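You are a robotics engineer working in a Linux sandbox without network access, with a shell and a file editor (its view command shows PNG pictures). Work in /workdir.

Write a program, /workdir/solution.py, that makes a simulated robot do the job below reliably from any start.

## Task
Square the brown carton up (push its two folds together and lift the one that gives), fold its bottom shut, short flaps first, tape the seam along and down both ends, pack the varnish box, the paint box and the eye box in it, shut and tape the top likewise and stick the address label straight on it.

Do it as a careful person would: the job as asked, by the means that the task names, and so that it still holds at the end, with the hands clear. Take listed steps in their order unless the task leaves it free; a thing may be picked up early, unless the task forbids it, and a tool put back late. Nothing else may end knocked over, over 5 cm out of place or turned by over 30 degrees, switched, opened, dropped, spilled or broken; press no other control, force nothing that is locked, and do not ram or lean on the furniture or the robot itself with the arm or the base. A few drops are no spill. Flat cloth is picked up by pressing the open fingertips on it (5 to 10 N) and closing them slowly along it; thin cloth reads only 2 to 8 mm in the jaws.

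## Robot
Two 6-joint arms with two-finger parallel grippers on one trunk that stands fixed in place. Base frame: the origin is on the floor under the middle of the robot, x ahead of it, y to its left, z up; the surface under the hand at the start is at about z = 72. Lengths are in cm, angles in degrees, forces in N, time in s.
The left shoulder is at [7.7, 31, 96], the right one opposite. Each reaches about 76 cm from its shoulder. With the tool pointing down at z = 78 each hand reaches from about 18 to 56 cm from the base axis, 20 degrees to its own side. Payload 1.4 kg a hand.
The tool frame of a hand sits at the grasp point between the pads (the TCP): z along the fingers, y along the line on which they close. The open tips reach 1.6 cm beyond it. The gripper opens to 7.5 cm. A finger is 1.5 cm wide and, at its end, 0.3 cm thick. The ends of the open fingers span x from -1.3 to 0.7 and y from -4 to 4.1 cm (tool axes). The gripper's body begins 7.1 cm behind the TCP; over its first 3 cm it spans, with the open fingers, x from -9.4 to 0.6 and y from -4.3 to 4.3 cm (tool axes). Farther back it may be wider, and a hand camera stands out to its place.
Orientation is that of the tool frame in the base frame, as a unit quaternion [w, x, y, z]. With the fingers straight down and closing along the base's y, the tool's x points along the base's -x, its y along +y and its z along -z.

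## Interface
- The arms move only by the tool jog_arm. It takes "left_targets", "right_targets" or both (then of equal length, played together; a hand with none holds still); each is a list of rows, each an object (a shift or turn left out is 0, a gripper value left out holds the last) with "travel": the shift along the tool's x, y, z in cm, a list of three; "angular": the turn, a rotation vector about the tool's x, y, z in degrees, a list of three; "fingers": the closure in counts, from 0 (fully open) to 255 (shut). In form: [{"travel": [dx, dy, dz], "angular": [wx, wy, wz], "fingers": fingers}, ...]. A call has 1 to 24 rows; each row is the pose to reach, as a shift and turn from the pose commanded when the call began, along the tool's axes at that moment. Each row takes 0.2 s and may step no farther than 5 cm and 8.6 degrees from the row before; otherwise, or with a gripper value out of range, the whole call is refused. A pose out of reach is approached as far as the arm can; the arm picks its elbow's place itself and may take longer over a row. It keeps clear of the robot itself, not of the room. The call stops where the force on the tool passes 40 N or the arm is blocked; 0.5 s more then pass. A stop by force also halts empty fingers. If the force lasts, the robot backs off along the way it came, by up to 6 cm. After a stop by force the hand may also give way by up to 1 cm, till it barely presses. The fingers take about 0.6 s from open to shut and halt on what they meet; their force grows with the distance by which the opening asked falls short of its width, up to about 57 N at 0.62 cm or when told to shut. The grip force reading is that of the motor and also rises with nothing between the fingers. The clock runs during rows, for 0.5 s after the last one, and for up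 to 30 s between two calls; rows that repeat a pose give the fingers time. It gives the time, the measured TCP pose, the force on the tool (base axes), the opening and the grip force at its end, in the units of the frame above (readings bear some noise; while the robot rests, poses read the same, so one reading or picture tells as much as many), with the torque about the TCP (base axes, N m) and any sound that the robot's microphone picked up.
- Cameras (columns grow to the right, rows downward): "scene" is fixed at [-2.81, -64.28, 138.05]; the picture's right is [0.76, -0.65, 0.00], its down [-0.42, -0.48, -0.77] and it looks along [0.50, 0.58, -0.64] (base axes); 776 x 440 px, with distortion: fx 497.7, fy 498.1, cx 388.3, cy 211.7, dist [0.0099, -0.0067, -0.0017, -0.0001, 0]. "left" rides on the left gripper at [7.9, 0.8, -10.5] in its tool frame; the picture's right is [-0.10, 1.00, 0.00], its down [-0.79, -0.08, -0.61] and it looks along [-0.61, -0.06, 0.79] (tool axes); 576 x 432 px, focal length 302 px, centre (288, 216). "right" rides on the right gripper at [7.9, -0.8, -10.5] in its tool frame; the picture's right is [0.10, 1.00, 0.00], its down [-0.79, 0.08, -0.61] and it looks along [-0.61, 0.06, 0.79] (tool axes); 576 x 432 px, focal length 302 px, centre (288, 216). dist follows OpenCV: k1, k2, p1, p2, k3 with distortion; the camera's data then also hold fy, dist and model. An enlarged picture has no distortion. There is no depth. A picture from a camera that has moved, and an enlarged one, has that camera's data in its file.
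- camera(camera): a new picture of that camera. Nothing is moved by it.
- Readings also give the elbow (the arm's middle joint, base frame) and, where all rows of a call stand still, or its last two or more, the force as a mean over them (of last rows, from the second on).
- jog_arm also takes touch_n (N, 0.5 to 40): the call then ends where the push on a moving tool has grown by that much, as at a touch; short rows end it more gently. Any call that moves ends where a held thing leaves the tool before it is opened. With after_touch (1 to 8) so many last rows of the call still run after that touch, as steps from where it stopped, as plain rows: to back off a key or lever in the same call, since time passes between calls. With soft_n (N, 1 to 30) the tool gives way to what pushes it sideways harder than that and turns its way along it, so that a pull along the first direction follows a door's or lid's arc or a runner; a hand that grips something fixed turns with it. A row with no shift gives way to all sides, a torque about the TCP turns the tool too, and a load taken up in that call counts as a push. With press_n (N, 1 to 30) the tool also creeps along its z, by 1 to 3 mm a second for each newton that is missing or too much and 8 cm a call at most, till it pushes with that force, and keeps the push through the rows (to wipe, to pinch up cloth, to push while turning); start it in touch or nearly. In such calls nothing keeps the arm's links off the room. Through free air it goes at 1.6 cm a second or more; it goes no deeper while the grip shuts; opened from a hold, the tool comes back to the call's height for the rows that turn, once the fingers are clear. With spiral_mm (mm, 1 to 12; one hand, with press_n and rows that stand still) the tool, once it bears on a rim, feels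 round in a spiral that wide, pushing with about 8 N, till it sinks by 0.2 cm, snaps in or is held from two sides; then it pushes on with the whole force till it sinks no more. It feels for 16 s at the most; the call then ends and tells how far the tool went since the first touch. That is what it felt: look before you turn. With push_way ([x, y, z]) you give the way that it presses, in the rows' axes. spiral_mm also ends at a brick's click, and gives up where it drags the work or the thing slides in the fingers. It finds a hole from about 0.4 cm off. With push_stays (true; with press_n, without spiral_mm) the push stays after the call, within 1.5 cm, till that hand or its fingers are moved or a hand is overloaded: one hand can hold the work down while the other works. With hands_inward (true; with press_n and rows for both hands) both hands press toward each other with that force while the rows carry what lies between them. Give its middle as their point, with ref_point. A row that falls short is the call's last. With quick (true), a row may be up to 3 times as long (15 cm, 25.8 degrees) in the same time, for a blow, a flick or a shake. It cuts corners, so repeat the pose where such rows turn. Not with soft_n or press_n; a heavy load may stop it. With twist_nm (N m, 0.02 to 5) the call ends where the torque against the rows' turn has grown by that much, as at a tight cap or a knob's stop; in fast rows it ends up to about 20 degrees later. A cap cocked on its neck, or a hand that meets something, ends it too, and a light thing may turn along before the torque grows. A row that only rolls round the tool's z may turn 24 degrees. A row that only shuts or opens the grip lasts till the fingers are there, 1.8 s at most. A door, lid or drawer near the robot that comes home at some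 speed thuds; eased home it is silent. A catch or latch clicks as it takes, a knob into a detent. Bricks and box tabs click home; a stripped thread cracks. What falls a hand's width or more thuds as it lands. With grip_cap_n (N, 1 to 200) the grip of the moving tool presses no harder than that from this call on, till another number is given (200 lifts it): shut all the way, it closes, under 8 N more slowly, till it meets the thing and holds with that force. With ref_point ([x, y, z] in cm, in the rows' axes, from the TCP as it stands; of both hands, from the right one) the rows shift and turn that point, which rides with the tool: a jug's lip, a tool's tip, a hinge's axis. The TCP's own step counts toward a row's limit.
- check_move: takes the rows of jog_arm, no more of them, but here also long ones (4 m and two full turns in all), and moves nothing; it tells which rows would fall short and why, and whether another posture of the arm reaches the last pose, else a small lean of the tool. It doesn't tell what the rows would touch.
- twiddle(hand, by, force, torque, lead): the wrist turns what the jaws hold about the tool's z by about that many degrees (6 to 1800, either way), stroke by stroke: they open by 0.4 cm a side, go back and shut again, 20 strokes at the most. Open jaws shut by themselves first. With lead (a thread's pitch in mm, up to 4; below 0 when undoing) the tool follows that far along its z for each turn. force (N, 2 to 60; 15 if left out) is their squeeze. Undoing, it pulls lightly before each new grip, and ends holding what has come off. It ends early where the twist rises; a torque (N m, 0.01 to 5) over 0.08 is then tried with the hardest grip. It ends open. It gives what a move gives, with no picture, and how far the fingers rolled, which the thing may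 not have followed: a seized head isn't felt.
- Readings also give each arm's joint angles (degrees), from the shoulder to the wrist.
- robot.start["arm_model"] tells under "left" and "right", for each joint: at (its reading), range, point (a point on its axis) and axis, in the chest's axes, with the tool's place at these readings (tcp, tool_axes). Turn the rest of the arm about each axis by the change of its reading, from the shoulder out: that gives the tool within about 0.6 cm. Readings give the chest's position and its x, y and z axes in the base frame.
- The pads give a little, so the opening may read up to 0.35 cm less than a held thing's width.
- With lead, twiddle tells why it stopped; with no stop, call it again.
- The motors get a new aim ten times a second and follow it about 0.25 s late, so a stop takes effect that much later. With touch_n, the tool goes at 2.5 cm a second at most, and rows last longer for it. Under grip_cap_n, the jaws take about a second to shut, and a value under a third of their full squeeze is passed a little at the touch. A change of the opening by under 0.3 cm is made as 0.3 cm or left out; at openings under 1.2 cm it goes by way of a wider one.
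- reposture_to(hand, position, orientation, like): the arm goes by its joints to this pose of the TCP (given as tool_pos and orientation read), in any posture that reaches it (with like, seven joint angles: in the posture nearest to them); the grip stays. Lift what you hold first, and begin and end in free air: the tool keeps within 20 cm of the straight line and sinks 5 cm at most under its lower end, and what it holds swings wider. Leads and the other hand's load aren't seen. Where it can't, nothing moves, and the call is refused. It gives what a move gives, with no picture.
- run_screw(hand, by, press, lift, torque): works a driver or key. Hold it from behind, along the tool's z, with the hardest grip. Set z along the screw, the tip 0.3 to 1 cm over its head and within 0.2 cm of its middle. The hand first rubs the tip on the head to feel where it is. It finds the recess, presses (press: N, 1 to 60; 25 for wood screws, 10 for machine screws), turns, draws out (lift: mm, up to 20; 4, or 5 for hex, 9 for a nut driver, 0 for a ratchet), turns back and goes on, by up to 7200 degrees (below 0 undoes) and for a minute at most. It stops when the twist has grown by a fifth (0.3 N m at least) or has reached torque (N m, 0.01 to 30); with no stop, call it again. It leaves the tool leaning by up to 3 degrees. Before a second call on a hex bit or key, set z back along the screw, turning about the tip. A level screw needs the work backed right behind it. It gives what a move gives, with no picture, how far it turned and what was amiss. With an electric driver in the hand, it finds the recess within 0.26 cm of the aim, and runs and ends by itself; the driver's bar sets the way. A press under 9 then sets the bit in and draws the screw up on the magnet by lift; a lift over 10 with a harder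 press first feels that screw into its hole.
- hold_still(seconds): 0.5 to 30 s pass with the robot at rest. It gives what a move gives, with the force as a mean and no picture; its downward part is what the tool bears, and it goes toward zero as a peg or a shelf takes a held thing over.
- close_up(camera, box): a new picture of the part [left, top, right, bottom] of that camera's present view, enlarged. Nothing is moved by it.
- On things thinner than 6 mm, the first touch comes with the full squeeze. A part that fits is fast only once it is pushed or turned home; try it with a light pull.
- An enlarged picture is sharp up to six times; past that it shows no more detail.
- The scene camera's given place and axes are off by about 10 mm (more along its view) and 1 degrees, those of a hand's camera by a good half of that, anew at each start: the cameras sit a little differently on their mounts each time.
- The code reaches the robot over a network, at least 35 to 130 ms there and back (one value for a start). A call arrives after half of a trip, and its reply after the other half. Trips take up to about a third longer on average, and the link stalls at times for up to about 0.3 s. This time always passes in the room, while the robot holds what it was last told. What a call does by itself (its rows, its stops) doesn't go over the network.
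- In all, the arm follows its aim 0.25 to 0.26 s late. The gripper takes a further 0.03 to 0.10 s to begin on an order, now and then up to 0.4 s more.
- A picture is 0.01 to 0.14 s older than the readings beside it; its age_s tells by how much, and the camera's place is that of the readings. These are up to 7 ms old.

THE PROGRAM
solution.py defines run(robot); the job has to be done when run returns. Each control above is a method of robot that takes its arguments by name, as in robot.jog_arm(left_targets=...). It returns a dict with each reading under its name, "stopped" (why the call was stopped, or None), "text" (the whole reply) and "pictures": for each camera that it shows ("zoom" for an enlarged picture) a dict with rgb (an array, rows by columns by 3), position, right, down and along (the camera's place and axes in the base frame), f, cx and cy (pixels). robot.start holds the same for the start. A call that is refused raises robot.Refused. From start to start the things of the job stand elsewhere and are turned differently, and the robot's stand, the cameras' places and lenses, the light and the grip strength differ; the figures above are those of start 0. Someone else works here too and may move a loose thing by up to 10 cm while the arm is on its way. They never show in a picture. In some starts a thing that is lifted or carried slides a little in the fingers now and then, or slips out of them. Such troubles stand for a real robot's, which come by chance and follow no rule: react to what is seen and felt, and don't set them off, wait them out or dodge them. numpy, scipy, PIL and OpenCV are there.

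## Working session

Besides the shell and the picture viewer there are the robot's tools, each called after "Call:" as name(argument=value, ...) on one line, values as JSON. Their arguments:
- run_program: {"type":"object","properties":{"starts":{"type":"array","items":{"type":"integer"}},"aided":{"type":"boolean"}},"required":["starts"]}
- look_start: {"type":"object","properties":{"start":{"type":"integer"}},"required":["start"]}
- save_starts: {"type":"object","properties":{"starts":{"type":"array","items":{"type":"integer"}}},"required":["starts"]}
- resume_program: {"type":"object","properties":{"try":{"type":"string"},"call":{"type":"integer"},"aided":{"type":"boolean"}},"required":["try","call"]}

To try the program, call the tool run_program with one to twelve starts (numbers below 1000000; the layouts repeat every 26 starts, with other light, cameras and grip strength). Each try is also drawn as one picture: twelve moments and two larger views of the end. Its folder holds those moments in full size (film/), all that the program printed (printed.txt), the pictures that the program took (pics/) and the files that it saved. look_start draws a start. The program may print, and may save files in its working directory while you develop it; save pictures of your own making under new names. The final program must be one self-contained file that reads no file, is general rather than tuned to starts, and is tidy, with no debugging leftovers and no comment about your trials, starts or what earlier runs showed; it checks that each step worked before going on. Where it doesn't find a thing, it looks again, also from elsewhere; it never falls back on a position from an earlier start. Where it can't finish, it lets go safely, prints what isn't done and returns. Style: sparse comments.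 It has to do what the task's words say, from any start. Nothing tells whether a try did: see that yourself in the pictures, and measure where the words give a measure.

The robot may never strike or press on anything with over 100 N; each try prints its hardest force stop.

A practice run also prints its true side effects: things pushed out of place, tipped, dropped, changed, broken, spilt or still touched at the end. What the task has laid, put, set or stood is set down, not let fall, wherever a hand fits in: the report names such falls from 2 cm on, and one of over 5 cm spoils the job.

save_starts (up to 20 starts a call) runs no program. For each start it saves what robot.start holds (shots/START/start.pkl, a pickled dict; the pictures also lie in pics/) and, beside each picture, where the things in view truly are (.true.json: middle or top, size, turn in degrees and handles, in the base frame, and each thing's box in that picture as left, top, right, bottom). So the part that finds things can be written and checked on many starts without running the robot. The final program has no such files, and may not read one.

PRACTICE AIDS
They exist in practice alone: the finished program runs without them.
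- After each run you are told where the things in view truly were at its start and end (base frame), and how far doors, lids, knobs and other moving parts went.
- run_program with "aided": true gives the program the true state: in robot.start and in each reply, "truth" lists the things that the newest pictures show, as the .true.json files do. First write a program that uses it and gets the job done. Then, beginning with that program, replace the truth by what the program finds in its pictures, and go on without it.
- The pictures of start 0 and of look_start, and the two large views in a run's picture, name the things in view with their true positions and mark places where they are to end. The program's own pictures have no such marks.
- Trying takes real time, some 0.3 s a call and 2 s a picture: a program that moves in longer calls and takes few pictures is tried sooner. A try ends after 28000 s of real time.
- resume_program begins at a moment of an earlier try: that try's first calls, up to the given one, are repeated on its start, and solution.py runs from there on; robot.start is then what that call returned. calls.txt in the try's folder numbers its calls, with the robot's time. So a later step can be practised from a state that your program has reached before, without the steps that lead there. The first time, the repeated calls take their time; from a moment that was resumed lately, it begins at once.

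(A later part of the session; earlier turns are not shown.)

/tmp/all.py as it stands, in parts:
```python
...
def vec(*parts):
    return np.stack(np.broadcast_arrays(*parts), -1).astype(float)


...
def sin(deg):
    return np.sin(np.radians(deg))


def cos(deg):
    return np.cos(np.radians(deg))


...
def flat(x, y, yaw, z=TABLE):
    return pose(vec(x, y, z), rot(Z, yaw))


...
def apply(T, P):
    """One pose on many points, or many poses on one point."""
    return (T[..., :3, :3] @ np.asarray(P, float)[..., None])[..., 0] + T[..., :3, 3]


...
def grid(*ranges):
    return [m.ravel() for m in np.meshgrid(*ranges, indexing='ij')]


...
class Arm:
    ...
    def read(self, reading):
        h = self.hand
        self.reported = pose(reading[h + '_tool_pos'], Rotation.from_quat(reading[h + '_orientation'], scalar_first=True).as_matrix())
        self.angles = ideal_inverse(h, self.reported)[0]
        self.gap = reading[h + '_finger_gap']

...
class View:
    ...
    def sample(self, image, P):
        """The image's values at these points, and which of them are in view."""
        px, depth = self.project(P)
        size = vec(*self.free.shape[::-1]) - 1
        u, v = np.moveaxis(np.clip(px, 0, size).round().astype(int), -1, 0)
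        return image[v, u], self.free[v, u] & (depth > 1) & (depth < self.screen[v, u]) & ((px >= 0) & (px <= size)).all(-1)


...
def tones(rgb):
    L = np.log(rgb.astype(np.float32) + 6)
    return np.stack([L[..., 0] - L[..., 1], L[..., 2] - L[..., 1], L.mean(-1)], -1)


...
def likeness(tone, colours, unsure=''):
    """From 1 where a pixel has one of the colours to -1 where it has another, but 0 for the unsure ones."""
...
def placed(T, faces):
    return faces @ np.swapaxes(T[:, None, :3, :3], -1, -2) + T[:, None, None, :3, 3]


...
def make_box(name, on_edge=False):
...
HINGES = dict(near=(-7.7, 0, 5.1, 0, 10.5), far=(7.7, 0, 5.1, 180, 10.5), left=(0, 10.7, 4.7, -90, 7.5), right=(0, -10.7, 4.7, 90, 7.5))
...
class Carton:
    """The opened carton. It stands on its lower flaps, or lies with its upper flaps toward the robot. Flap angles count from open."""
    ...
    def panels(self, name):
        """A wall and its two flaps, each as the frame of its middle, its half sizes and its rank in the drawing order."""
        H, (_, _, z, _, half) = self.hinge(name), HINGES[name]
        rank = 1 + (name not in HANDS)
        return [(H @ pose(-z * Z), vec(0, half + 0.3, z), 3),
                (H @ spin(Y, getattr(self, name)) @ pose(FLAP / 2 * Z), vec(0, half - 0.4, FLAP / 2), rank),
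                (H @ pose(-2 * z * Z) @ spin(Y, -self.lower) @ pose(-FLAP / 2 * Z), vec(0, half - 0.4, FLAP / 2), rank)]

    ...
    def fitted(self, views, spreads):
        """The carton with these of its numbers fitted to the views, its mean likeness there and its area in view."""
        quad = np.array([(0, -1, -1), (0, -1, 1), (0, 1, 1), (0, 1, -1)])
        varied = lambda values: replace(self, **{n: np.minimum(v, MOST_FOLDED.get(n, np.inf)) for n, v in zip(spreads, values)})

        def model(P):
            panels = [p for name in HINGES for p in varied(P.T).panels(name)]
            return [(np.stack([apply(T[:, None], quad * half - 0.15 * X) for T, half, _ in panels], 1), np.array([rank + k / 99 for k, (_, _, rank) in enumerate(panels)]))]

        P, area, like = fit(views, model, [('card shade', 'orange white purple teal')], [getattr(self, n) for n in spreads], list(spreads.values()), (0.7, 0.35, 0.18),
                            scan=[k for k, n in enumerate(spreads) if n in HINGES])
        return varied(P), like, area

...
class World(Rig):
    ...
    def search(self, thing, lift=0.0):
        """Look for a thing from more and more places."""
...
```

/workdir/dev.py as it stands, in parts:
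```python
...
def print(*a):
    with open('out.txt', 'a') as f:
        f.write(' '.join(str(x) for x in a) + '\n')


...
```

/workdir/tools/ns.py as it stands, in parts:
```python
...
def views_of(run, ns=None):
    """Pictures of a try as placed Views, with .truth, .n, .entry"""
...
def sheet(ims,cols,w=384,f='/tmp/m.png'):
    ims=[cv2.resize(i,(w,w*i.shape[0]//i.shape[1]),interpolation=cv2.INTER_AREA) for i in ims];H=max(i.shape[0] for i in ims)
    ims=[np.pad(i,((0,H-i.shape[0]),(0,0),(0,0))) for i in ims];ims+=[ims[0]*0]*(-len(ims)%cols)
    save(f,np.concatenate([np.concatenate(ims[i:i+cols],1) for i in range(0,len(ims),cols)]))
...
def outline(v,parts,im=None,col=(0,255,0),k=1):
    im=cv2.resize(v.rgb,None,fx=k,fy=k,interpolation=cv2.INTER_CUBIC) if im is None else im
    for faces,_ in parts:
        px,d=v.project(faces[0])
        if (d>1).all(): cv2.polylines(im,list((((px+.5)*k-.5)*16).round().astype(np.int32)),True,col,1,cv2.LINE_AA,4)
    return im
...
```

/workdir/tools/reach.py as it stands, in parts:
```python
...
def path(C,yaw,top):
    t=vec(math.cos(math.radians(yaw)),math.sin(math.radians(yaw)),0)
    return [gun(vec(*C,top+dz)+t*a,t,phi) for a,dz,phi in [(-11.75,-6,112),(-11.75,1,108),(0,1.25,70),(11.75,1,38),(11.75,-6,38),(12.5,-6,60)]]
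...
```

```bash
cd /workdir; cat > /tmp/a.py <<'E'
import sys;sys.path.insert(0,'tools')
from ns import *
V=views_of('089_start126',range(724,740))
print([(v.n,v.camera) for v in V])
ims=[]
for v in V:
    c=Carton(**v.entry['carton'])
    ims.append(v.rgb)
sheet(ims,3,520)
E
python3 /tmp/a.py; grep -h "SEEN" runs/089*/out.txt | awk '{for(i=1;i<=NF;i++) if($i=="like") print $(i+1)}' | cut -d/ -f1 | sort -n | uniq -c | head -30
```

```text
[(726, 'right'), (727, 'scene'), (737, 'left'), (738, 'right'), (739, 'scene')]
      2 0.22
      1 0.34
      1 0.37
      1 0.39
      1 0.40
      1 0.43
      1 0.44
      1 0.47
      1 0.48
      1 0.50
      6 0.51
      1 0.53
      2 0.54
      2 0.56
      1 0.58
      2 0.59
      4 0.60
      4 0.61
      1 0.63
      3 0.64
      5 0.65
      6 0.66
      4 0.67
     10 0.68
      9 0.69
      8 0.70
     10 0.71
      5 0.72
      6 0.73
      8 0.74
```

View /tmp/m.png

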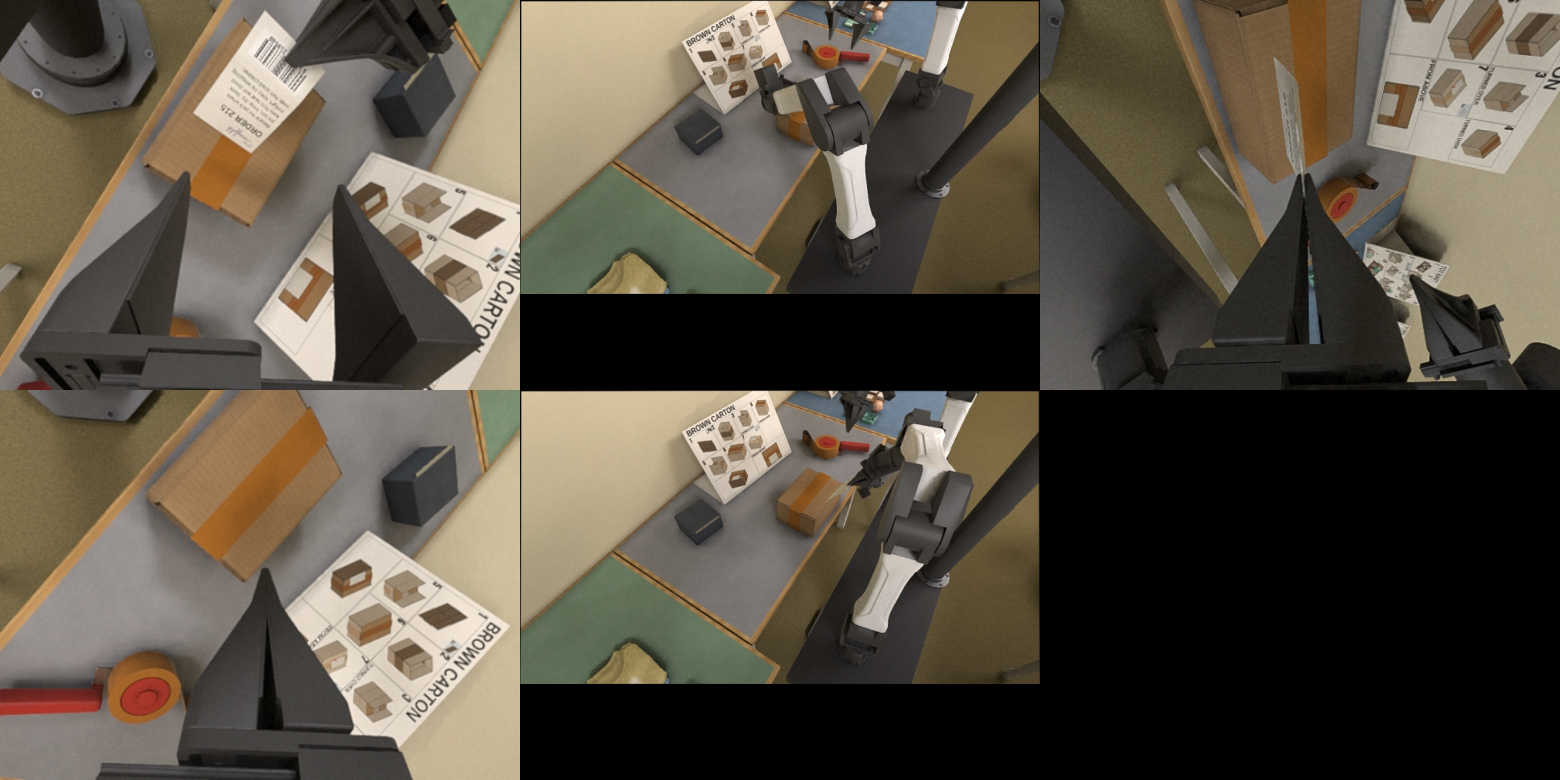

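```bash
cd /workdir; cat > /tmp/a.py <<'E'
import sys;sys.path.insert(0,'tools')
from ns import *
V=views_of('089_start126',range(724,740))
ims=[]
quad = np.array([(0, -1, -1), (0, -1, 1), (0, 1, 1), (0, 1, -1)])
for v in V:
    if v.n==727: continue
    c=Carton(**V[0].entry['carton'])
    tone=tones(cv2.GaussianBlur(v.rgb,(0,0),1))-v.grey
    L=likeness(tone,'card shade','orange white purple teal')*v.free
    im=np.stack([np.clip(-L,0,1),np.clip(L,0,1),~v.free*0.5],-1)*255
    im=im.astype(np.uint8).copy()
    for cc,col in ((c,(255,255,255)),(replace(c,x=36.7),(255,255,0))):
        F=np.stack([apply(T,quad*half) for name in HINGES for T,half,_ in cc.panels(name)])[None]
        outline(v,[(F,0)],im,col)
    ims.append(im)
    P=apply(c.rim,vec(*grid([-5,5],[-6,0,6],[0.2])))
    t,ok=v.sample(tone,P);print(v.camera,v.grey,np.median(t[ok],0),c.x,c.y)
sheet(ims,2,640)
E
python3 /tmp/a.py
```

```text
right [ 0.03 -0.02  4.92] [ 0.21 -0.34 -0.15] 38.99117329803068 -12.630344787913533
left [ 0.01 -0.02  4.67] [ 0.21 -0.32 -0.12] 38.99117329803068 -12.630344787913533
right [ 0.03 -0.02  4.92] [ 0.21 -0.36 -0.18] 38.99117329803068 -12.630344787913533
scene [ 0.05 -0.04  4.79] [ 0.21 -0.35 -0.18] 38.99117329803068 -12.630344787913533
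```

View /tmp/m.png

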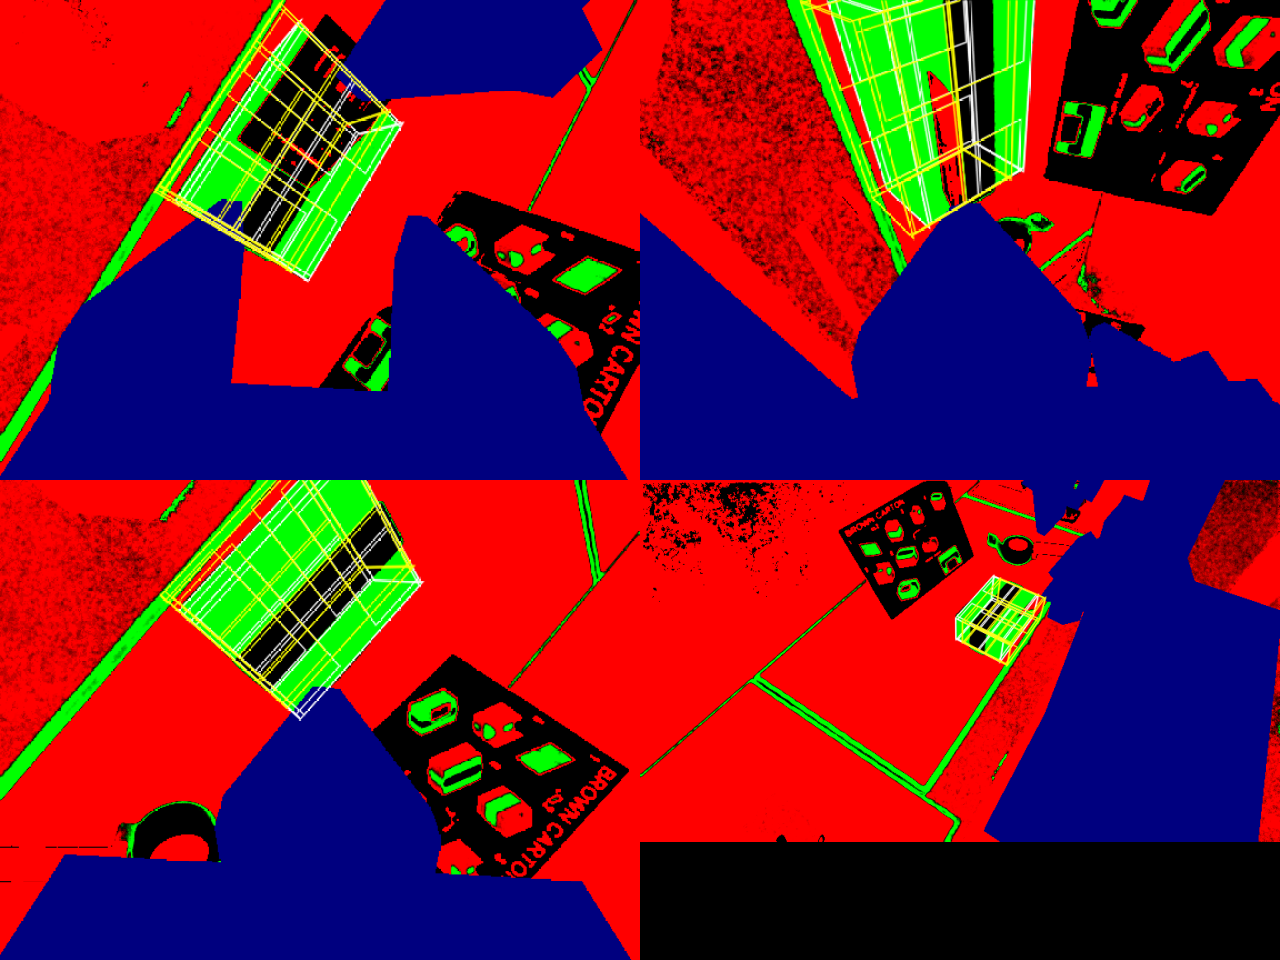

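```bash
cd /workdir; grep -B1 "carton has been moved" runs/07[89]*/out.txt runs/088*/out.txt | cut -c1-220 | head -20; echo; sed -n '/== pack/,$p' runs/089_start146/out.txt | cut -c1-200
```

```text
runs/088_start118/out.txt-138 seen flat carton True [1246.6     0.92] err -0.6 0.6 yaw -1.7
runs/088_start118/out.txt:TROUBLE 138 the flat carton has been moved ['_run_module_as_main', '_run_code', '<module>', 'square_up', 'open_flat']
--
runs/088_start118/out.txt-362 seen flat carton True [1261.92    0.92] err -0.6 0.6 yaw -1.7
runs/088_start118/out.txt:TROUBLE 362 the flat carton has been moved ['_run_module_as_main', '_run_code', '<module>', 'square_up', 'open_flat']
--
runs/088_start126/out.txt-151 seen flat carton True [951.54   0.9 ] err -1.1 0.1 yaw 4.6
runs/088_start126/out.txt:TROUBLE 151 the flat carton has been moved ['_run_module_as_main', '_run_code', '<module>', 'square_up', 'open_flat']
--
runs/088_start126/out.txt-227 seen flat carton True [934.24   0.91] err -1.3 0.1 yaw 6.0
runs/088_start126/out.txt:TROUBLE 227 the flat carton has been moved ['_run_module_as_main', '_run_code', '<module>', 'square_up', 'open_flat']
--
runs/088_start126/out.txt-304 seen flat carton True [1001.62    0.9 ] err -1.6 -0.1 yaw 3.6
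runs/088_start126/out.txt:TROUBLE 304 the flat carton has been moved ['_run_module_as_main', '_run_code', '<module>', 'square_up', 'open_flat']
--
runs/088_start126/out.txt-380 seen flat carton True [935.15   0.91] err -1.5 0.1 yaw 3.8
runs/088_start126/out.txt:TROUBLE 380 the flat carton has been moved ['_run_module_as_main', '_run_code', '<module>', 'square_up', 'open_flat']
runs/088_start126/out.txt:HALT Halt('the flat carton has been moved') [('attempt', 2047), ('square_up', 1469), ('open_flat', 1423)]

== pack call 382 t 733.6
382 > pick left varnish box
385 seen varnish box True [63.95  0.65] err 0.0 0.4 yaw 0.8
390 > release left [37.5 10. ]
394 > pick right varnish box
  score 32 ['right'] ['f', 'pick'] 9 [5.4 5.4 5.4 5.4 4.3 1.  0.5 0.2]
398 seen varnish box True [95.38  0.63] err -0.3 0.4 yaw -0.6
406 SEEN (40.3 -12.0) yaw -3.4 skew 0.0 n0 f0 l0 r0 like 0.91/756 | TRUE (40.1 -12.1 z77.2) yaw -3.5 skew -0.2 up 1.00 Bb=90 Bf=90 Bl=90 Br=90
410 > release right [ 43.8 -12.7] 2.5
418 seen varnish box True [65.46  0.57] err -0.1 -0.2 yaw 0.5
  inside [ 3.38 -0.21  0.8 ] (array([ 3.6, -0.4,  2.9]), -94.0, 0)
418 > pick left paint box
421 seen paint box True [84.59  0.65] err 0.0 0.2 yaw -0.5
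427 > release left [37.5 10. ]
431 > pick right paint box
  score 50 ['right'] ['f', 'pick'] 8 [ 5.4  5.4  5.4  5.4  3.6  1.4  0.1 -0.1]
436 seen paint box True [82.94  0.6 ] err -0.3 0.4 yaw 0.6
STOP 440 stopped in row 5 (right hand): the held thing left the tool; the commanded pose is now the measured one ['pack_box', 'f', 'pick', 'line']
TROUBLE 440 the paint box has slipped out of the fingers ['pack_box', 'pick', 'line', 'follow', 'check_hold']
452 SEEN (39.7 -12.3) yaw -3.8 skew 0.0 n4 f-3 l-4 r4 like 0.84/1502 | TRUE (40.1 -12.1 z77.2) yaw -3.5 skew -0.2 up 1.00 Bb=90 Bl=90 Br=90
455 seen paint box False [63.07 -0.13] 
  inside None (array([-3.3, 21.5,  1.6]), -29.0, 0)
455 > search paint box
459 seen paint box True [90.98  0.62] err -0.3 -0.1 yaw -0.2
459 seen paint box False [117.38  -0.  ] 
459 seen paint box False [116.8  -0. ] 
459 seen paint box True [90.94  0.48] err -1.5 0.1 yaw 0.1
459 seen paint box False [137.27  -0.01] 
459 seen paint box False [117.57   0.  ] 
459 > pick right paint box
  score 36 ['right'] ['f', 'pick'] 8 [5.4 5.4 5.4 5.4 4.9 2.4 0.3 0.2]
464 seen paint box True [70.13  0.57] err -0.1 0.9 yaw 0.0
  score 41 ['right'] ['f', 'pick'] 2 [5.4 5.4 5.4 5.4 4.9 2.4 0.3 0.2]
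472 seen paint box True [68.32  0.58] err -0.2 1.2 yaw 0.0
  score 40 ['right'] ['f', 'pick'] 6 [5.4 5.1 5.4 5.4 4.9 2.4 0.3 0.2]
480 seen paint box True [68.84  0.58] err -0.4 1.3 yaw -0.2
  score 42 ['right'] ['f', 'pick'] 11 [5.4 3.8 4.9 5.4 4.9 2.4 0.3 0.2]
488 seen paint box True [66.54  0.59] err -0.4 1.1 yaw -0.4
  score 44 ['right'] ['f', 'pick'] 14 [4.6 2.8 4.  5.4 4.9 2.4 0.3 0.2]
496 seen paint box True [65.57  0.59] err -0.3 1.1 yaw -0.2
  score 46 ['right'] ['f', 'pick'] 16 [3.9 2.2 3.4 5.4 4.9 2.4 0.3 0.2]
504 seen paint box True [65.32  0.59] err -0.4 1.1 yaw -0.2
TROUBLE 509 the paint box cannot be picked up ['_run_code', '<module>', 'pack', 'pack_box', 'pick']
521 SEEN (39.7 -12.3) yaw -3.8 skew 0.0 n3 f-3 l-5 r2 like 0.82/1480 | TRUE (40.1 -12.1 z77.2) yaw -3.5 skew -0.2 up 1.00 Bb=90 Bl=90 Br=90
521 > pick right paint box
  score 28 ['right'] ['f', 'pick'] 19 [3.  1.2 2.4 5.4 4.9 2.5 0.5 0.3]
525 seen paint box True [63.69  0.6 ] err -0.2 1.1 yaw -0.7
  score 30 ['right'] ['f', 'pick'] 19 [2.4 0.4 1.7 5.4 4.9 2.5 0.5 0.3]
533 seen paint box True [61.95  0.61] err -0.3 1.1 yaw 0.4
  score 46 ['right'] ['f', 'pick'] 20 [ 1.8 -0.1  0.8  5.4  4.2  1.7  0.1  0. ]
541 seen paint box True [62.09  0.62] err -0.5 1.0 yaw 0.3
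  score 59 ['right'] ['f', 'pick'] 18 [ 1.3 -0.5  0.2  5.4  4.2  1.7  0.1  0. ]
549 seen paint box True [59.93  0.61] err -0.3 1.1 yaw 0.8
  score 66 ['right'] ['f', 'pick'] 15 [ 0.9 -0.6 -0.3  5.4  4.2  1.7  0.1  0. ]
557 seen paint box True [56.96  0.61] err -0.1 1.2 yaw -0.0
  score 81 ['right'] ['f', 'pick'] 9 [ 0.7 -1.2 -0.8  5.4  4.9  2.5  0.5  0.3]
565 seen paint box True [53.09  0.64] err -0.3 1.2 yaw 0.0
TROUBLE 570 the paint box cannot be picked up ['_run_code', '<module>', 'pack', 'pack_box', 'pick']
582 SEEN (40.0 -15.3) yaw -0.0 skew 0.0 n2 f-4 l-1 r3 like 0.83/1451 | TRUE (40.4 -15.0 z77.2) yaw -0.0 skew -0.2 up 1.00 Bb=90 Bl=90 Br=90
582 SEEN (39.9 -15.2) yaw 0.2 skew 0.0 n3 f-4 l-1 r1 like 0.83/1448 | TRUE (40.4 -15.0 z77.2) yaw -0.0 skew -0.2 up 1.00 Bb=90 Bl=90 Br=90
582 > pick right paint box
  score 32 ['right'] ['f', 'pick'] 5 [2.  1.3 1.3 5.4 4.9 2.2 0.3 0.2]
586 seen paint box True [59.57  0.61] err -0.2 1.1 yaw -0.5
  score 36 ['right'] ['f', 'pick'] 3 [1.4 0.4 0.5 5.4 4.9 2.2 0.3 0.2]
594 seen paint box True [56.65  0.62] err -0.3 1.1 yaw -0.1
  score 59 ['right'] ['f', 'pick'] 1 [ 0.9 -0.5 -0.3  5.4  4.2  1.7  0.2  0.1]
602 seen paint box True [51.11  0.62] err -0.0 1.2 yaw 0.8
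TROUBLE 602 the right hand cannot reach its work ['pack_box', 'pick', 'line', 'follow', 'command']
HALT Halt('the right hand cannot reach its work') [('attempt', 2069), ('pack', 1888), ('pack_box', 1855), ('pick', 1225), ('line', 463), ('follow', 431), ('command', 396)]
```

```bash
cd /workdir; cat runs/089_start135/out.txt | cut -c1-330
```

```text
== survey call 0 t 0
fl+0.91 le+0.60 la+0.49 ta+0.48 va+0.64 va--0.00 va--0.03 pa+0.61 pa--0.05 pa-0.00 ey+0.65 ey--0.01 ey--0.00
edge 25.0 25.0 flat(44,-37,0)e0.2 leaf(74,-32,0)e0.4 labe(58,2,0)e0.1 tape(46,-64,10)e0.1 varn(30,1,91)e0.1 pain(43,-6,81)e0.1 eye (49,14,-16)e0.1
== square call 52 t 97.0
58 seen flat carton True [2207.13    0.93] err -0.2 -0.5 yaw 0.2
58 > pick left varnish box
61 seen varnish box True [58.83  0.67] err -0.0 0.1 yaw -0.4
66 > release left [36.  8.]
70 > pick left paint box
73 seen paint box True [92.83  0.53] err 0.3 -0.1 yaw -0.6
79 > release left [38. 20.]
88 seen flat carton True [2234.37    0.94] err -0.2 -0.7 yaw 0.1
88 > slide flat carton [ 37.8 -33.9] {'right': array([[  0., -11.,   1.],
       [ -4., -11.,   1.]]), 'left': array([[ 0., 11.,  1.],
       [-4., 11.,  1.]])}
103 seen flat carton True [2315.68    0.94] err -0.3 -0.5 yaw 0.3
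103 > slide flat carton [ 37.7 -33.1] {'right': array([[  0., -11.,   1.],
       [ -4., -11.,   1.]]), 'left': array([[ 0., 11.,  1.],
       [-4., 11.,  1.]])}
118 seen flat carton True [2279.07    0.94] err -0.3 -0.6 yaw 0.0
118 > slide flat carton [ 37.1 -34. ] {'right': array([[  0., -11.,   1.],
       [ -4., -11.,   1.]]), 'left': array([[ 0., 11.,  1.],
       [-4., 11.,  1.]])}
133 seen flat carton True [2292.39    0.94] err -0.3 -0.2 yaw 1.6
133 > slide flat carton [ 36.5 -34. ] {'right': array([[  0., -11.,   1.],
       [ -4., -11.,   1.]]), 'left': array([[ 0., 11.,  1.],
       [-4., 11.,  1.]])}
142 > open_flat 20
148 seen flat carton True [1489.13    0.94] err 0.2 -0.3 yaw -0.4
TROUBLE 148 the flat carton has been moved ['_run_module_as_main', '_run_code', '<module>', 'square_up', 'open_flat']
159 seen flat carton True [2304.42    0.94] err -0.3 -0.1 yaw 1.3
159 > slide flat carton [ 37.7 -34.3] {'right': array([[  0., -11.,   1.],
       [ -4., -11.,   1.]]), 'left': array([[ 0., 11.,  1.],
       [-4., 11.,  1.]])}
173 seen flat carton True [2269.17    0.94] err -0.3 -0.4 yaw -0.3
173 > open_flat 20
178 seen flat carton True [1346.11    0.94] err 0.2 0.4 yaw -0.6
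205 SEEN (39.4 -29.7) yaw -8.8 skew -10.5 n0 f0 l0 r0 like 0.98/2072 | TRUE (39.5 -29.6 z79.8) yaw -8.5 skew -11.0 up -0.00 
== stand call 205 t 394.1
205 > carry (39.5 -19.0) yaw -6.0 skew 0.0 n0 f0 l0 r0 0.7
211 SEEN (39.4 -29.6) yaw -9.8 skew -10.5 n0 f0 l0 r0 like 0.96/1141 | TRUE (39.5 -29.6 z79.8) yaw -8.5 skew -11.0 up -0.00 
224 SEEN (39.8 -18.8) yaw -6.1 skew 0.5 n0 f0 l0 r0 like 0.93/1692 | TRUE (39.8 -18.8 z84.6) yaw -5.0 skew -0.3 up -1.00 
224 SEEN (44.5 -20.1) yaw -7.5 skew -4.3 n0 f0 l0 r0 like 0.61/893 | TRUE (39.8 -18.8 z84.6) yaw -5.0 skew -0.3 up -1.00 
== seal1 call 224 t 436.9
229 SEEN (39.9 -18.9) yaw -5.5 skew 0.3 n1 f1 l1 r1 like 0.95/1724 | TRUE (39.8 -18.8 z84.6) yaw -5.0 skew -0.3 up -1.00 
229 > fold right right 110
249 SEEN (39.7 -19.0) yaw -4.2 skew -2.3 n1 f-0 l0 r55 like 0.93/1746 | TRUE (39.8 -19.1 z84.6) yaw -3.9 skew -2.7 up -1.00 Br=53
249 > fold left left 110
275 SEEN (39.8 -16.7) yaw -3.7 skew -2.8 n-0 f-1 l64 r54 like 0.91/1627 | TRUE (39.8 -16.8 z84.6) yaw -3.5 skew -2.8 up -1.00 Bl=64 Br=53
275 > trap_short_flaps
  flank 60 [-9.62  3.38  6.85] [-0.26 -0.46 -0.85] [1.23 0.84]
305 SEEN (42.8 -17.1) yaw -6.7 skew -2.3 n42 f-0 l89 r81 like 0.95/1712 | TRUE (42.8 -17.2 z84.6) yaw -6.1 skew -2.5 up -1.00 Bf=39 Bl=88 Br=83
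305 SEEN (42.8 -17.1) yaw -6.5 skew -2.5 n42 f-0 l88 r83 like 0.95/1713 | TRUE (42.8 -17.2 z84.6) yaw -6.1 skew -2.5 up -1.00 Bf=39 Bl=88 Br=83
305 > fold right far 90
326 SEEN (42.6 -17.2) yaw -8.5 skew -1.1 n34 f39 l85 r86 like 0.91/1477 | TRUE (42.8 -17.3 z84.6) yaw -8.6 skew -0.3 up -1.00 Bb=39 Bf=31 Bl=86 Br=86
  tape place 45.0 -19.0 43.0
326 > carry (45.0 -19.0) yaw 43.0 skew -1.1 n34 f39 l85 r86
331 SEEN (42.8 -17.3) yaw -8.3 skew -1.1 n34 f39 l85 r86 like 0.94/883 | TRUE (42.8 -17.3 z84.6) yaw -8.6 skew -0.3 up -1.00 Bb=39 Bf=31 Bl=86 Br=86
342 SEEN (45.0 -18.9) yaw 42.7 skew -0.8 n34 f40 l84 r86 like 0.93/1409 | TRUE (44.9 -19.0 z84.6) yaw 42.6 skew -0.3 up -1.00 Bb=39 Bf=31 Bl=86 Br=86
343 > pick right tape gun
348 seen tape gun True [42.96  0.64] err 0.4 -0.1 yaw 0.5
358 seen tape gun True [189.54   0.56] err 1.4 -2.5 yaw 1.6
358 SEEN (44.9 -18.9) yaw 42.4 skew -0.8 n34 f40 l84 r86 like 0.97/481 | TRUE (44.9 -19.0 z84.6) yaw 42.6 skew -0.3 up -1.00 Bb=39 Bf=31 Bl=86 Br=86
TROUBLE 418 the roller does not get over the end ['seal', 'tape', 'lay_tape', 'stroke', 'stroke']
  roll -14,-6:-0.8/0.3/-0.5 -12,-6:0.1/-1.6/-0.3 -12,-6:-0.1/-1.6/-0.1 -12,-3:0.1/-1.6/-0.1 -12,-1:0.0/-1.7/0.0 -12,0:0.1/-1.2/0.4 -12,2:-0.1/-0.8/0.1 -7,2:0.5/2.1/0.6 -4,2:0.1/4.5/0.6 -2,2:-0.0/6.8/0.6 0,2:-0.6/0.7/2.2 3,2:-0.4/1.0/1.3 5,2:1.4/-3.3/2.3 7,2:1.4/-1.3/3.1 8,2:1.0/-0.4/3.5 9,2:-1.0/0.8/1.5 10,2:-1.1/1.6/-1.1 13,1:-
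429 > release right [ 46.  -64.5]
440 SEEN (41.2 -9.7) yaw 47.2 skew -0.8 n90 f90 l90 r90 like 0.22/266 | TRUE (39.5 -12.0 z103.0) yaw 67.3 skew -1.4 up -0.58 Bb=10 Bf=49 Bl=88 Br=86
440 SEEN (42.0 -11.3) yaw 54.5 skew -11.8 n-2 f-0 l100 r42 like 0.39/595 | TRUE (39.5 -12.0 z103.0) yaw 67.3 skew -1.4 up -0.58 Bb=10 Bf=49 Bl=88 Br=86
440 SEEN (41.8 -10.2) yaw 47.2 skew -0.8 n90 f90 l90 r90 like 0.22/266 | TRUE (39.5 -12.0 z103.0) yaw 67.3 skew -1.4 up -0.58 Bb=10 Bf=49 Bl=88 Br=86
440 SEEN (37.6 -8.6) yaw 46.8 skew -37.5 n2 f-4 l-15 r-60 like 0.51/780 | TRUE (39.5 -12.0 z103.0) yaw 67.3 skew -1.4 up -0.58 Bb=10 Bf=49 Bl=88 Br=86
446 SEEN (23.6 -3.4) yaw 51.2 skew -0.8 n90 f90 l90 r90 like 0.43/206 | TRUE (28.3 -3.3 z102.5) yaw 52.4 skew 1.1 up -0.78 Bb=10 Bf=49 Bl=86 Br=88
446 SEEN (23.7 -3.1) yaw 45.1 skew -11.3 n11 f-22 l96 r86 like 0.56/386 | TRUE (28.3 -3.3 z102.5) yaw 52.4 skew 1.1 up -0.78 Bb=10 Bf=49 Bl=86 Br=88
  score 56 ['right'] ['views_of', 'gaze'] 5 [0.2]
451 SEEN (12.4 3.5) yaw 38.7 skew 4.2 n23 f-4 l98 r-18 like 0.61/370 | TRUE (12.6 2.8 z101.4) yaw 43.2 skew 1.1 up -0.89 Bb=17 Bf=49 Bl=86 Br=88
451 SEEN (10.1 4.9) yaw 37.8 skew -14.5 n12 f-12 l95 r86 like 0.64/279 | TRUE (12.6 2.8 z101.4) yaw 43.2 skew 1.1 up -0.89 Bb=17 Bf=49 Bl=86 Br=88
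451 > carry (39.5 -19.0) yaw -6.0 skew -14.5 n12 f-12 l95 r86
  score 1893 ['left'] ['f', 'carry'] -29 [-21.7 -21.7  -5.5   5.4   5.4   5.4 -21.7   5.4]
TROUBLE 451 the left hand cannot reach its work ['<module>', 'seal', 'shut', 'carry', 'choose']
  score 39 ['right'] ['views_of', 'gaze'] 4 [1.3]
STOP 461 row 1 (row 1: joint 4 at its end (1 is at the shoulder); short by 0.8 cm and 1.0 degrees) ['bring', 'travel', 'travel', 'line']
466 SEEN (0.4 4.8) yaw 25.2 skew -11.3 n9 f13 l70 r82 like 0.86/180 | TRUE (3.1 12.3 z102.7) yaw 30.4 skew -1.2 up -0.95 Bb=26 Bf=49 Bl=92 Br=86
466 SEEN (0.7 13.1) yaw 24.0 skew -2.1 n10 f-15 l94 r89 like 0.82/114 | TRUE (3.1 12.3 z102.7) yaw 30.4 skew -1.2 up -0.95 Bb=26 Bf=49 Bl=92 Br=86
  score 15 ['right'] ['views_of', 'gaze'] 9 [2.8]
  score 210 ['left'] ['views_of', 'gaze'] 0 [5.4]
TROUBLE 466 the left hand cannot reach its work ['recover', 'look', 'views_of', 'gaze', 'choose']
STOP 468 row 1 (row 1: joint 4 at its end (1 is at the shoulder); short by 0.6 cm and 1.0 degrees) ['recover', 'let_go', 'withdraw', 'line']
  score 17 ['right'] ['views_of', 'gaze'] 9 [2.8]
  score 211 ['left'] ['views_of', 'gaze'] 0 [5.4]
TROUBLE 476 the left hand cannot reach its work ['recover', 'look', 'views_of', 'gaze', 'choose']
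HALT Halt('the left hand cannot reach its work') [('attempt', 2068), ('recover', 2057), ('look', 1132), ('views_of', 1124), ('gaze', 1105), ('choose', 473)]
```

```bash
cd /workdir; grep "^  roll" runs/089_start135/out.txt; for s in 137 150 154; do grep "^  roll" runs/089_start$s/out.txt; done; sed -n '355,432p' runs/089_start135/calls.txt | cut -c1-200 | head -20; cat > /tmp/a.py <<'E'
import sys;sys.path.insert(0,'tools')
from ns import *
V=views_of('089_start135',[357,358,438,439,440])
print([(v.n,v.camera) for v in V])
import glob
F=sorted(glob.glob('runs/089_start135/film/*'));print(F)
sheet([v.rgb for v in V]+[cv2.imread(f)[:,:,::-1] for f in F[8:12]],3,520)
E
python3 /tmp/a.py
```

```text
  roll -14,-6:-0.8/0.3/-0.5 -12,-6:0.1/-1.6/-0.3 -12,-6:-0.1/-1.6/-0.1 -12,-3:0.1/-1.6/-0.1 -12,-1:0.0/-1.7/0.0 -12,0:0.1/-1.2/0.4 -12,2:-0.1/-0.8/0.1 -7,2:0.5/2.1/0.6 -4,2:0.1/4.5/0.6 -2,2:-0.0/6.8/0.6 0,2:-0.6/0.7/2.2 3,2:-0.4/1.0/1.3 5,2:1.4/-3.3/2.3 7,2:1.4/-1.3/3.1 8,2:1.0/-0.4/3.5 9,2:-1.0/0.8/1.5 10,2:-1.1/1.6/-1.1 13,1:-1.3/0.8/-1.6 13,-1:-1.3/0.2/-1.4 14,1:0.1/0.5/-1.4 14,-1:-0.3/0.4/-1.9 15,1:0.9/1.0/-0.7 15,-1:0.4/0.8/-1.3 16,1:0.3/1.0/-0.3 16,-1:-0.0/1.0/-1.1 16,-1:0.2/1.1/-1.0 16,-1:1.3/2.7/-1.3 16,-4:1.5/3.9/-2.7 10,2:-0.0/-1.6/2.7 13,1:-0.9/-0.4/0.3 13,-2:-0.4/-0.5/-0.9 12,-2:0.8/1.0/-0.9 12,-2:2.2/3.3/-1.1 13,1:0.2/0.8/-1.0 13,-3:-1.0/0.5/-2.4 14,1:0.5/0.3/-0.7 14,-3:-0.3/1.1/-2.9 15,1:1.1/0.5/-1.2 15,-3:-0.1/1.3/-3.3 16,1:0.5/0.8/-1.1 16,-3:-0.1/1.8/-3.6 trim [ 0.3  4.  -4. ]
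  roll -12,-3:0.2/-0.7/-0.1 -12,-1:0.2/-0.8/0.3 -12,2:0.1/-0.8/0.4 -10,2:-0.1/-0.8/-0.2 -9,2:0.7/-0.8/0.4 0,2:0.2/-0.7/0.5 13,1:0.1/0.2/-0.0 13,-1:0.0/0.0/-0.0 12,-1:0.4/0.4/-0.1 12,-1:0.3/0.6/-0.1 12,-4:0.1/0.6/0.2 12,-6:0.0/0.6/-0.1 12,-6:-1.8/0.3/-0.9 16,-5:-0.0/-0.3/0.4 17,3:0.0/0.2/0.2 trim [-0.8  0.1 -0.9]
  roll -14,-6:-0.5/0.8/-0.6 -12,2:0.2/-0.9/0.1 -10,2:0.1/-1.1/0.1 -9,2:0.3/-0.9/0.4 13,1:-0.3/0.0/-0.2 13,-1:0.1/0.0/0.0 12,-1:0.3/0.4/-0.1 12,-1:0.3/0.7/-0.1 12,-4:0.0/0.7/0.1 12,-6:0.1/0.6/0.0 12,-6:-1.7/0.5/-0.9 16,-5:0.5/0.0/0.9 17,3:-0.3/0.0/-0.1 trim [-0.7  0.3 -0.8]
  roll -12,-6:-0.1/-0.7/-0.1 -12,-3:0.4/-0.8/0.3 -12,-1:0.2/-1.1/0.1 -12,2:-0.0/-0.9/-0.0 -10,2:0.1/-1.0/-0.1 -9,2:0.6/-0.9/0.6 0,2:0.3/-0.8/0.5 13,1:-0.1/0.2/0.0 13,-1:-0.1/-0.0/-0.1 12,-1:0.0/-0.0/-0.2 12,-1:0.1/0.2/-0.2 12,-4:0.1/0.2/0.0 12,-6:0.0/0.2/0.1 12,-6:-1.6/-0.1/-1.0 16,-5:0.4/-0.3/0.5 17,3:0.0/0.1/0.2 trim [-1.   0.2 -1.1]
  roll -12,2:-0.0/-1.0/0.2 -10,2:0.1/-0.9/0.0 -9,2:0.7/-1.0/0.5 13,1:-0.0/0.1/0.0 13,-1:0.1/-0.0/-0.0 12,-1:0.4/0.6/-0.4 12,-1:0.3/0.8/-0.4 12,-4:0.1/0.8/0.1 12,-6:-0.1/0.8/0.1 12,-6:-1.8/0.5/-0.8 16,-5:0.4/-0.1/0.6 17,3:0.0/0.3/0.1 trim [-0.7  0.4 -0.9]
  roll -12,-6:-0.1/-0.8/-0.2 -12,-6:-0.0/-0.8/-0.2 -12,-3:-0.0/-0.9/0.0 -12,-1:0.1/-0.9/0.1 -12,2:0.1/-0.9/-0.1 -10,2:-0.0/-0.8/0.1 -7,2:-0.1/0.8/0.2 13,1:0.0/0.1/0.1 13,-1:-0.0/-0.0/-0.1 12,-1:0.3/0.2/-0.2 12,-1:0.5/0.8/-0.2 12,-4:0.1/0.7/0.2 12,-6:-0.1/0.7/-0.0 12,-6:-1.5/0.5/-0.9 16,-5:0.1/-0.2/0.5 17,3:-0.1/-0.1/0.2 trim [-0.5  0.1 -0.7]
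  roll -14,-6:-0.2/0.8/-0.6 -12,2:0.3/-1.1/0.2 -12,3:0.1/-0.7/-0.0 -10,3:0.1/0.7/0.1 -12,4:-0.1/-0.7/-0.0 trim [-0.2  0.7 -0.3]
  roll -12,-6:0.1/-0.7/-0.2 -12,-6:-0.2/-0.7/-0.2 13,1:-0.2/0.1/-0.4 13,-1:0.1/0.0/-0.2 12,-1:0.4/0.1/-0.2 12,-1:0.3/0.3/0.0 12,-4:0.1/0.2/0.2 12,-6:0.1/0.2/0.1 12,-6:-2.0/0.0/-1.0 16,-5:0.4/-0.1/0.6 17,3:-0.4/0.1/-0.0 trim [-0.2 -0.4 -0.5]
355 694.8 s jog_arm
356 695.5 s jog_arm
357 695.6 s camera
358 695.7 s camera
359 698.9 s jog_arm
360 700.6 s jog_arm
361 702.8 s jog_arm
362 704.4 s jog_arm
363 705.6 s jog_arm
364 707.4 s jog_arm
365 708.8 s jog_arm
366 710.4 s jog_arm
367 711.1 s jog_arm
368 712.7 s jog_arm
369 714.5 s jog_arm
370 715.7 s jog_arm
371 717.3 s jog_arm
372 718.8 s jog_arm
373 720.0 s jog_arm
374 721.3 s jog_arm
[(357, 'left'), (358, 'scene'), (438, 'left'), (439, 'right'), (440, 'scene')]
['runs/089_start135/film/00_0s.png', 'runs/089_start135/film/01_54s.png', 'runs/089_start135/film/02_124s.png', 'runs/089_start135/film/03_183s.png', 'runs/089_start135/film/04_255s.png', 'runs/089_start135/film/05_339s.png', 'runs/089_start135/film/06_441s.png', 'runs/089_start135/film/07_522s.png', 'runs/089_start135/film/08_622s.png', 'runs/089_start135/film/09_696s.png', 'runs/089_start135/film/10_852s.png', 'runs/089_start135/film/11_925s.png']
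```

View /tmp/m.png

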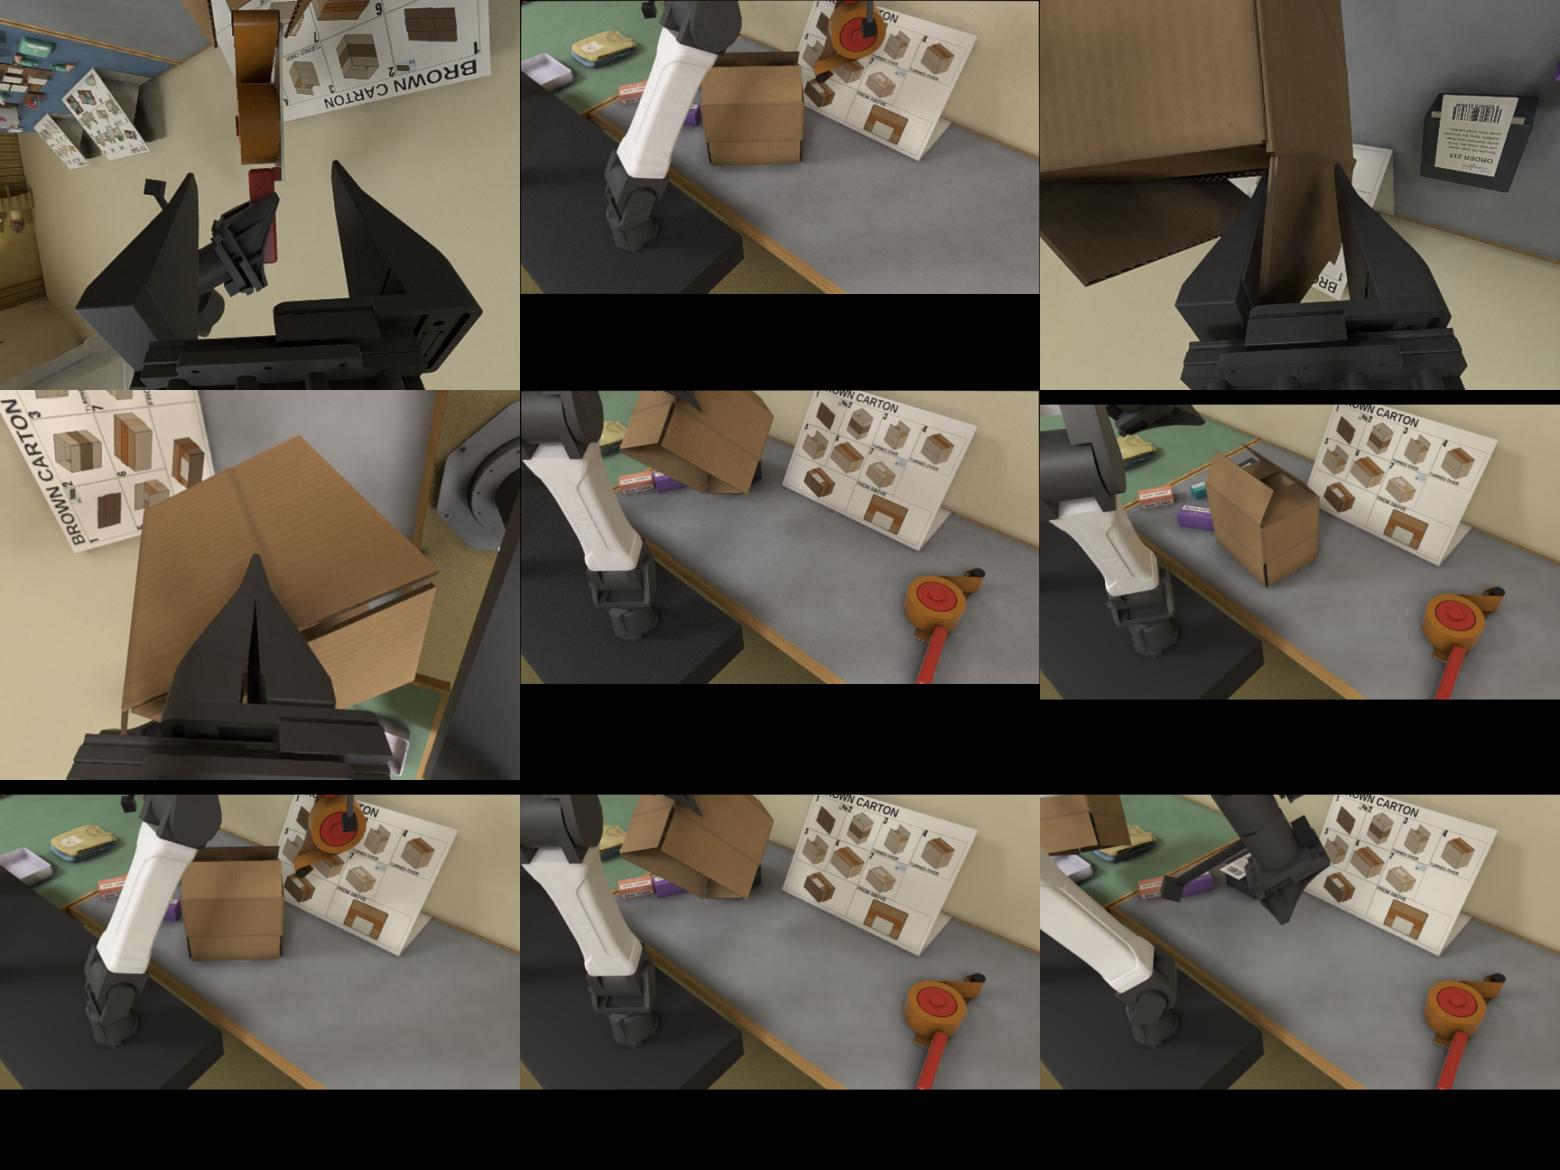

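```bash
cd /workdir; cat > /tmp/a.py <<'E'
import glob,re,math
for f in sorted(glob.glob('runs/079*/out.txt')+glob.glob('runs/088*/out.txt')+glob.glob('runs/089*/out.txt')):
    L=open(f).read().splitlines();out=[]
    for i,l in enumerate(L):
        if l.startswith('  roll'):
            s=next(x for x in L[i::-1] if 'SEEN' in x)
            m=re.search(r'n(-?\d+) f(-?\d+) l',s);t=dict(re.findall(r'([BT][fb])=(\d+)',s.split('TRUE')[1]))
            top='Tf' in t or 'Tb' in t
            a=[int(t.get(('T' if top else 'B')+k,0)) for k in ('bf' if top else 'fb')]
            if min(a)>80 or int(m[1])>80: continue
            lo,hi=sorted(a);r=math.radians
            w=15.4-7.5*math.sin(r(hi))-7.5*math.cos(r(hi))*math.tan(r(lo))
            bad='TROUBLE' in L[i-1]
            out.append('%s %s/%s t%d/%d w%.1f%s'%('T' if top else 'B',m[1],m[2],*a,w,' BAD' if bad else ''))
    print(f[5:17],' | '.join(out))
E
python3 /tmp/a.py
cat > /tmp/a.py <<'E'
import sys;sys.path.insert(0,'tools')
from ns import *
V=views_of('089_start146',[435,436,463,464,471,472,503,504])
ims=[]
for v in V:
    t=next((t for t in v.truth if t['name']=='paint box'),None)
    b=make_box('paint box');print(v.n,v.camera,t and (t['centre'],t['yaw'],t['tilt'],t['size']))
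    im=v.rgb.copy()
    if t:
        T=v.entry['G']['gauge']@flat(*t['centre'][:2],t['yaw'])
        outline(v,[(placed(T[None],b.faces[0]),0)],im)
    ims.append(im)
sheet(ims,4,480)
E
python3 /tmp/a.py
```

```text
079_start79/ B 35/44 t35/42 w6.5 | T 40/44 t39/42 w5.9
079_start80/ B 40/44 t38/44 w6.0 | T 43/42 t42/41 w5.5
079_start81/ B 33/43 t33/42 w6.8 | T 37/43 t37/43 w6.2
079_start85/ B 34/44 t32/43 w6.9 | T 41/44 t39/44 w5.8
079_start89/ B 35/44 t35/43 w6.4 | T 42/45 t40/43 w5.7
079_start91/ B 39/44 t36/43 w6.3 | T 44/43 t41/43 w5.5
079_start95/ B 34/43 t33/42 w6.8
079_start96/ B 42/54 t40/51 w5.6 | T 38/43 t38/42 w6.0
088_start104 B 37/43 t34/42 w6.6 BAD | T 40/45 t38/44 w6.0
088_start108 B 37/42 t35/41 w6.5 | T 43/43 t40/43 w5.7
088_start109 B 40/51 t38/49 w5.9 | T 39/42 t39/40 w5.9
088_start110 B 41/44 t39/44 w5.8 | T 42/43 t39/41 w5.9
088_start112 B 42/48 t41/47 w5.5 | T 39/44 t37/44 w6.1
088_start113 B 34/40 t31/40 w7.1 | T 37/43 t36/41 w6.4
088_start114 B 39/39 t35/40 w6.6 | T 41/45 t39/42 w5.9
088_start118 
088_start119 B 40/47 t39/45 w5.8 | T 41/43 t37/43 w6.2
088_start123 B 34/40 t32/40 w7.0
088_start125 B 42/44 t38/43 w6.0 | T 45/45 t40/44 w5.7
088_start126 
089_start110 B 32/44 t31/43 w7.0 | T 41/44 t39/42 w5.9
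089_start118 B 42/45 t36/44 w6.3 | T 49/45 t42/44 w5.3
089_start123 B 31/44 t30/43 w7.1 | T 41/43 t37/42 w6.2
089_start126 B 34/44 t31/42 w7.0 | T 37/46 t37/43 w6.2
089_start135 B 34/40 t31/39 w7.2 BAD
089_start137 B 34/43 t32/42 w6.9 | T 39/45 t37/43 w6.2
089_start142 B 34/44 t31/43 w7.0 | T 42/44 t39/44 w5.8
089_start146 B 34/41 t32/40 w7.0
089_start150 B 36/42 t33/41 w6.8 | T 41/44 t37/43 w6.2
089_start153 B 33/43 t32/43 w6.9 | T 38/44 t37/44 w6.1
089_start154 B 40/41 t35/41 w6.5 | T 40/41 t38/39 w6.1 BAD | T 38/44 t37/42 w6.2
089_start155 B 34/45 t32/44 w6.8 | T 42/44 t38/43 w6.0
435 right ([36.9, 10.1, 73.6], -30.0, 0, [9.0, 5.0, 3.2])
436 scene ([36.9, 10.1, 73.6], -30.0, 0, [9.0, 5.0, 3.2])
463 right ([36.9, 10.0, 73.6], -29.0, 0, [9.0, 5.0, 3.2])
464 scene ([36.9, 10.0, 73.6], -29.0, 0, [9.0, 5.0, 3.2])
471 right ([36.6, 9.1, 73.6], -29.0, 0, [9.0, 5.0, 3.2])
472 scene ([36.6, 9.1, 73.6], -29.0, 0, [9.0, 5.0, 3.2])
503 right ([35.4, 5.3, 73.6], -28.0, 0, [9.0, 5.0, 3.2])
504 scene ([35.4, 5.3, 73.6], -28.0, 0, [9.0, 5.0, 3.2])
```

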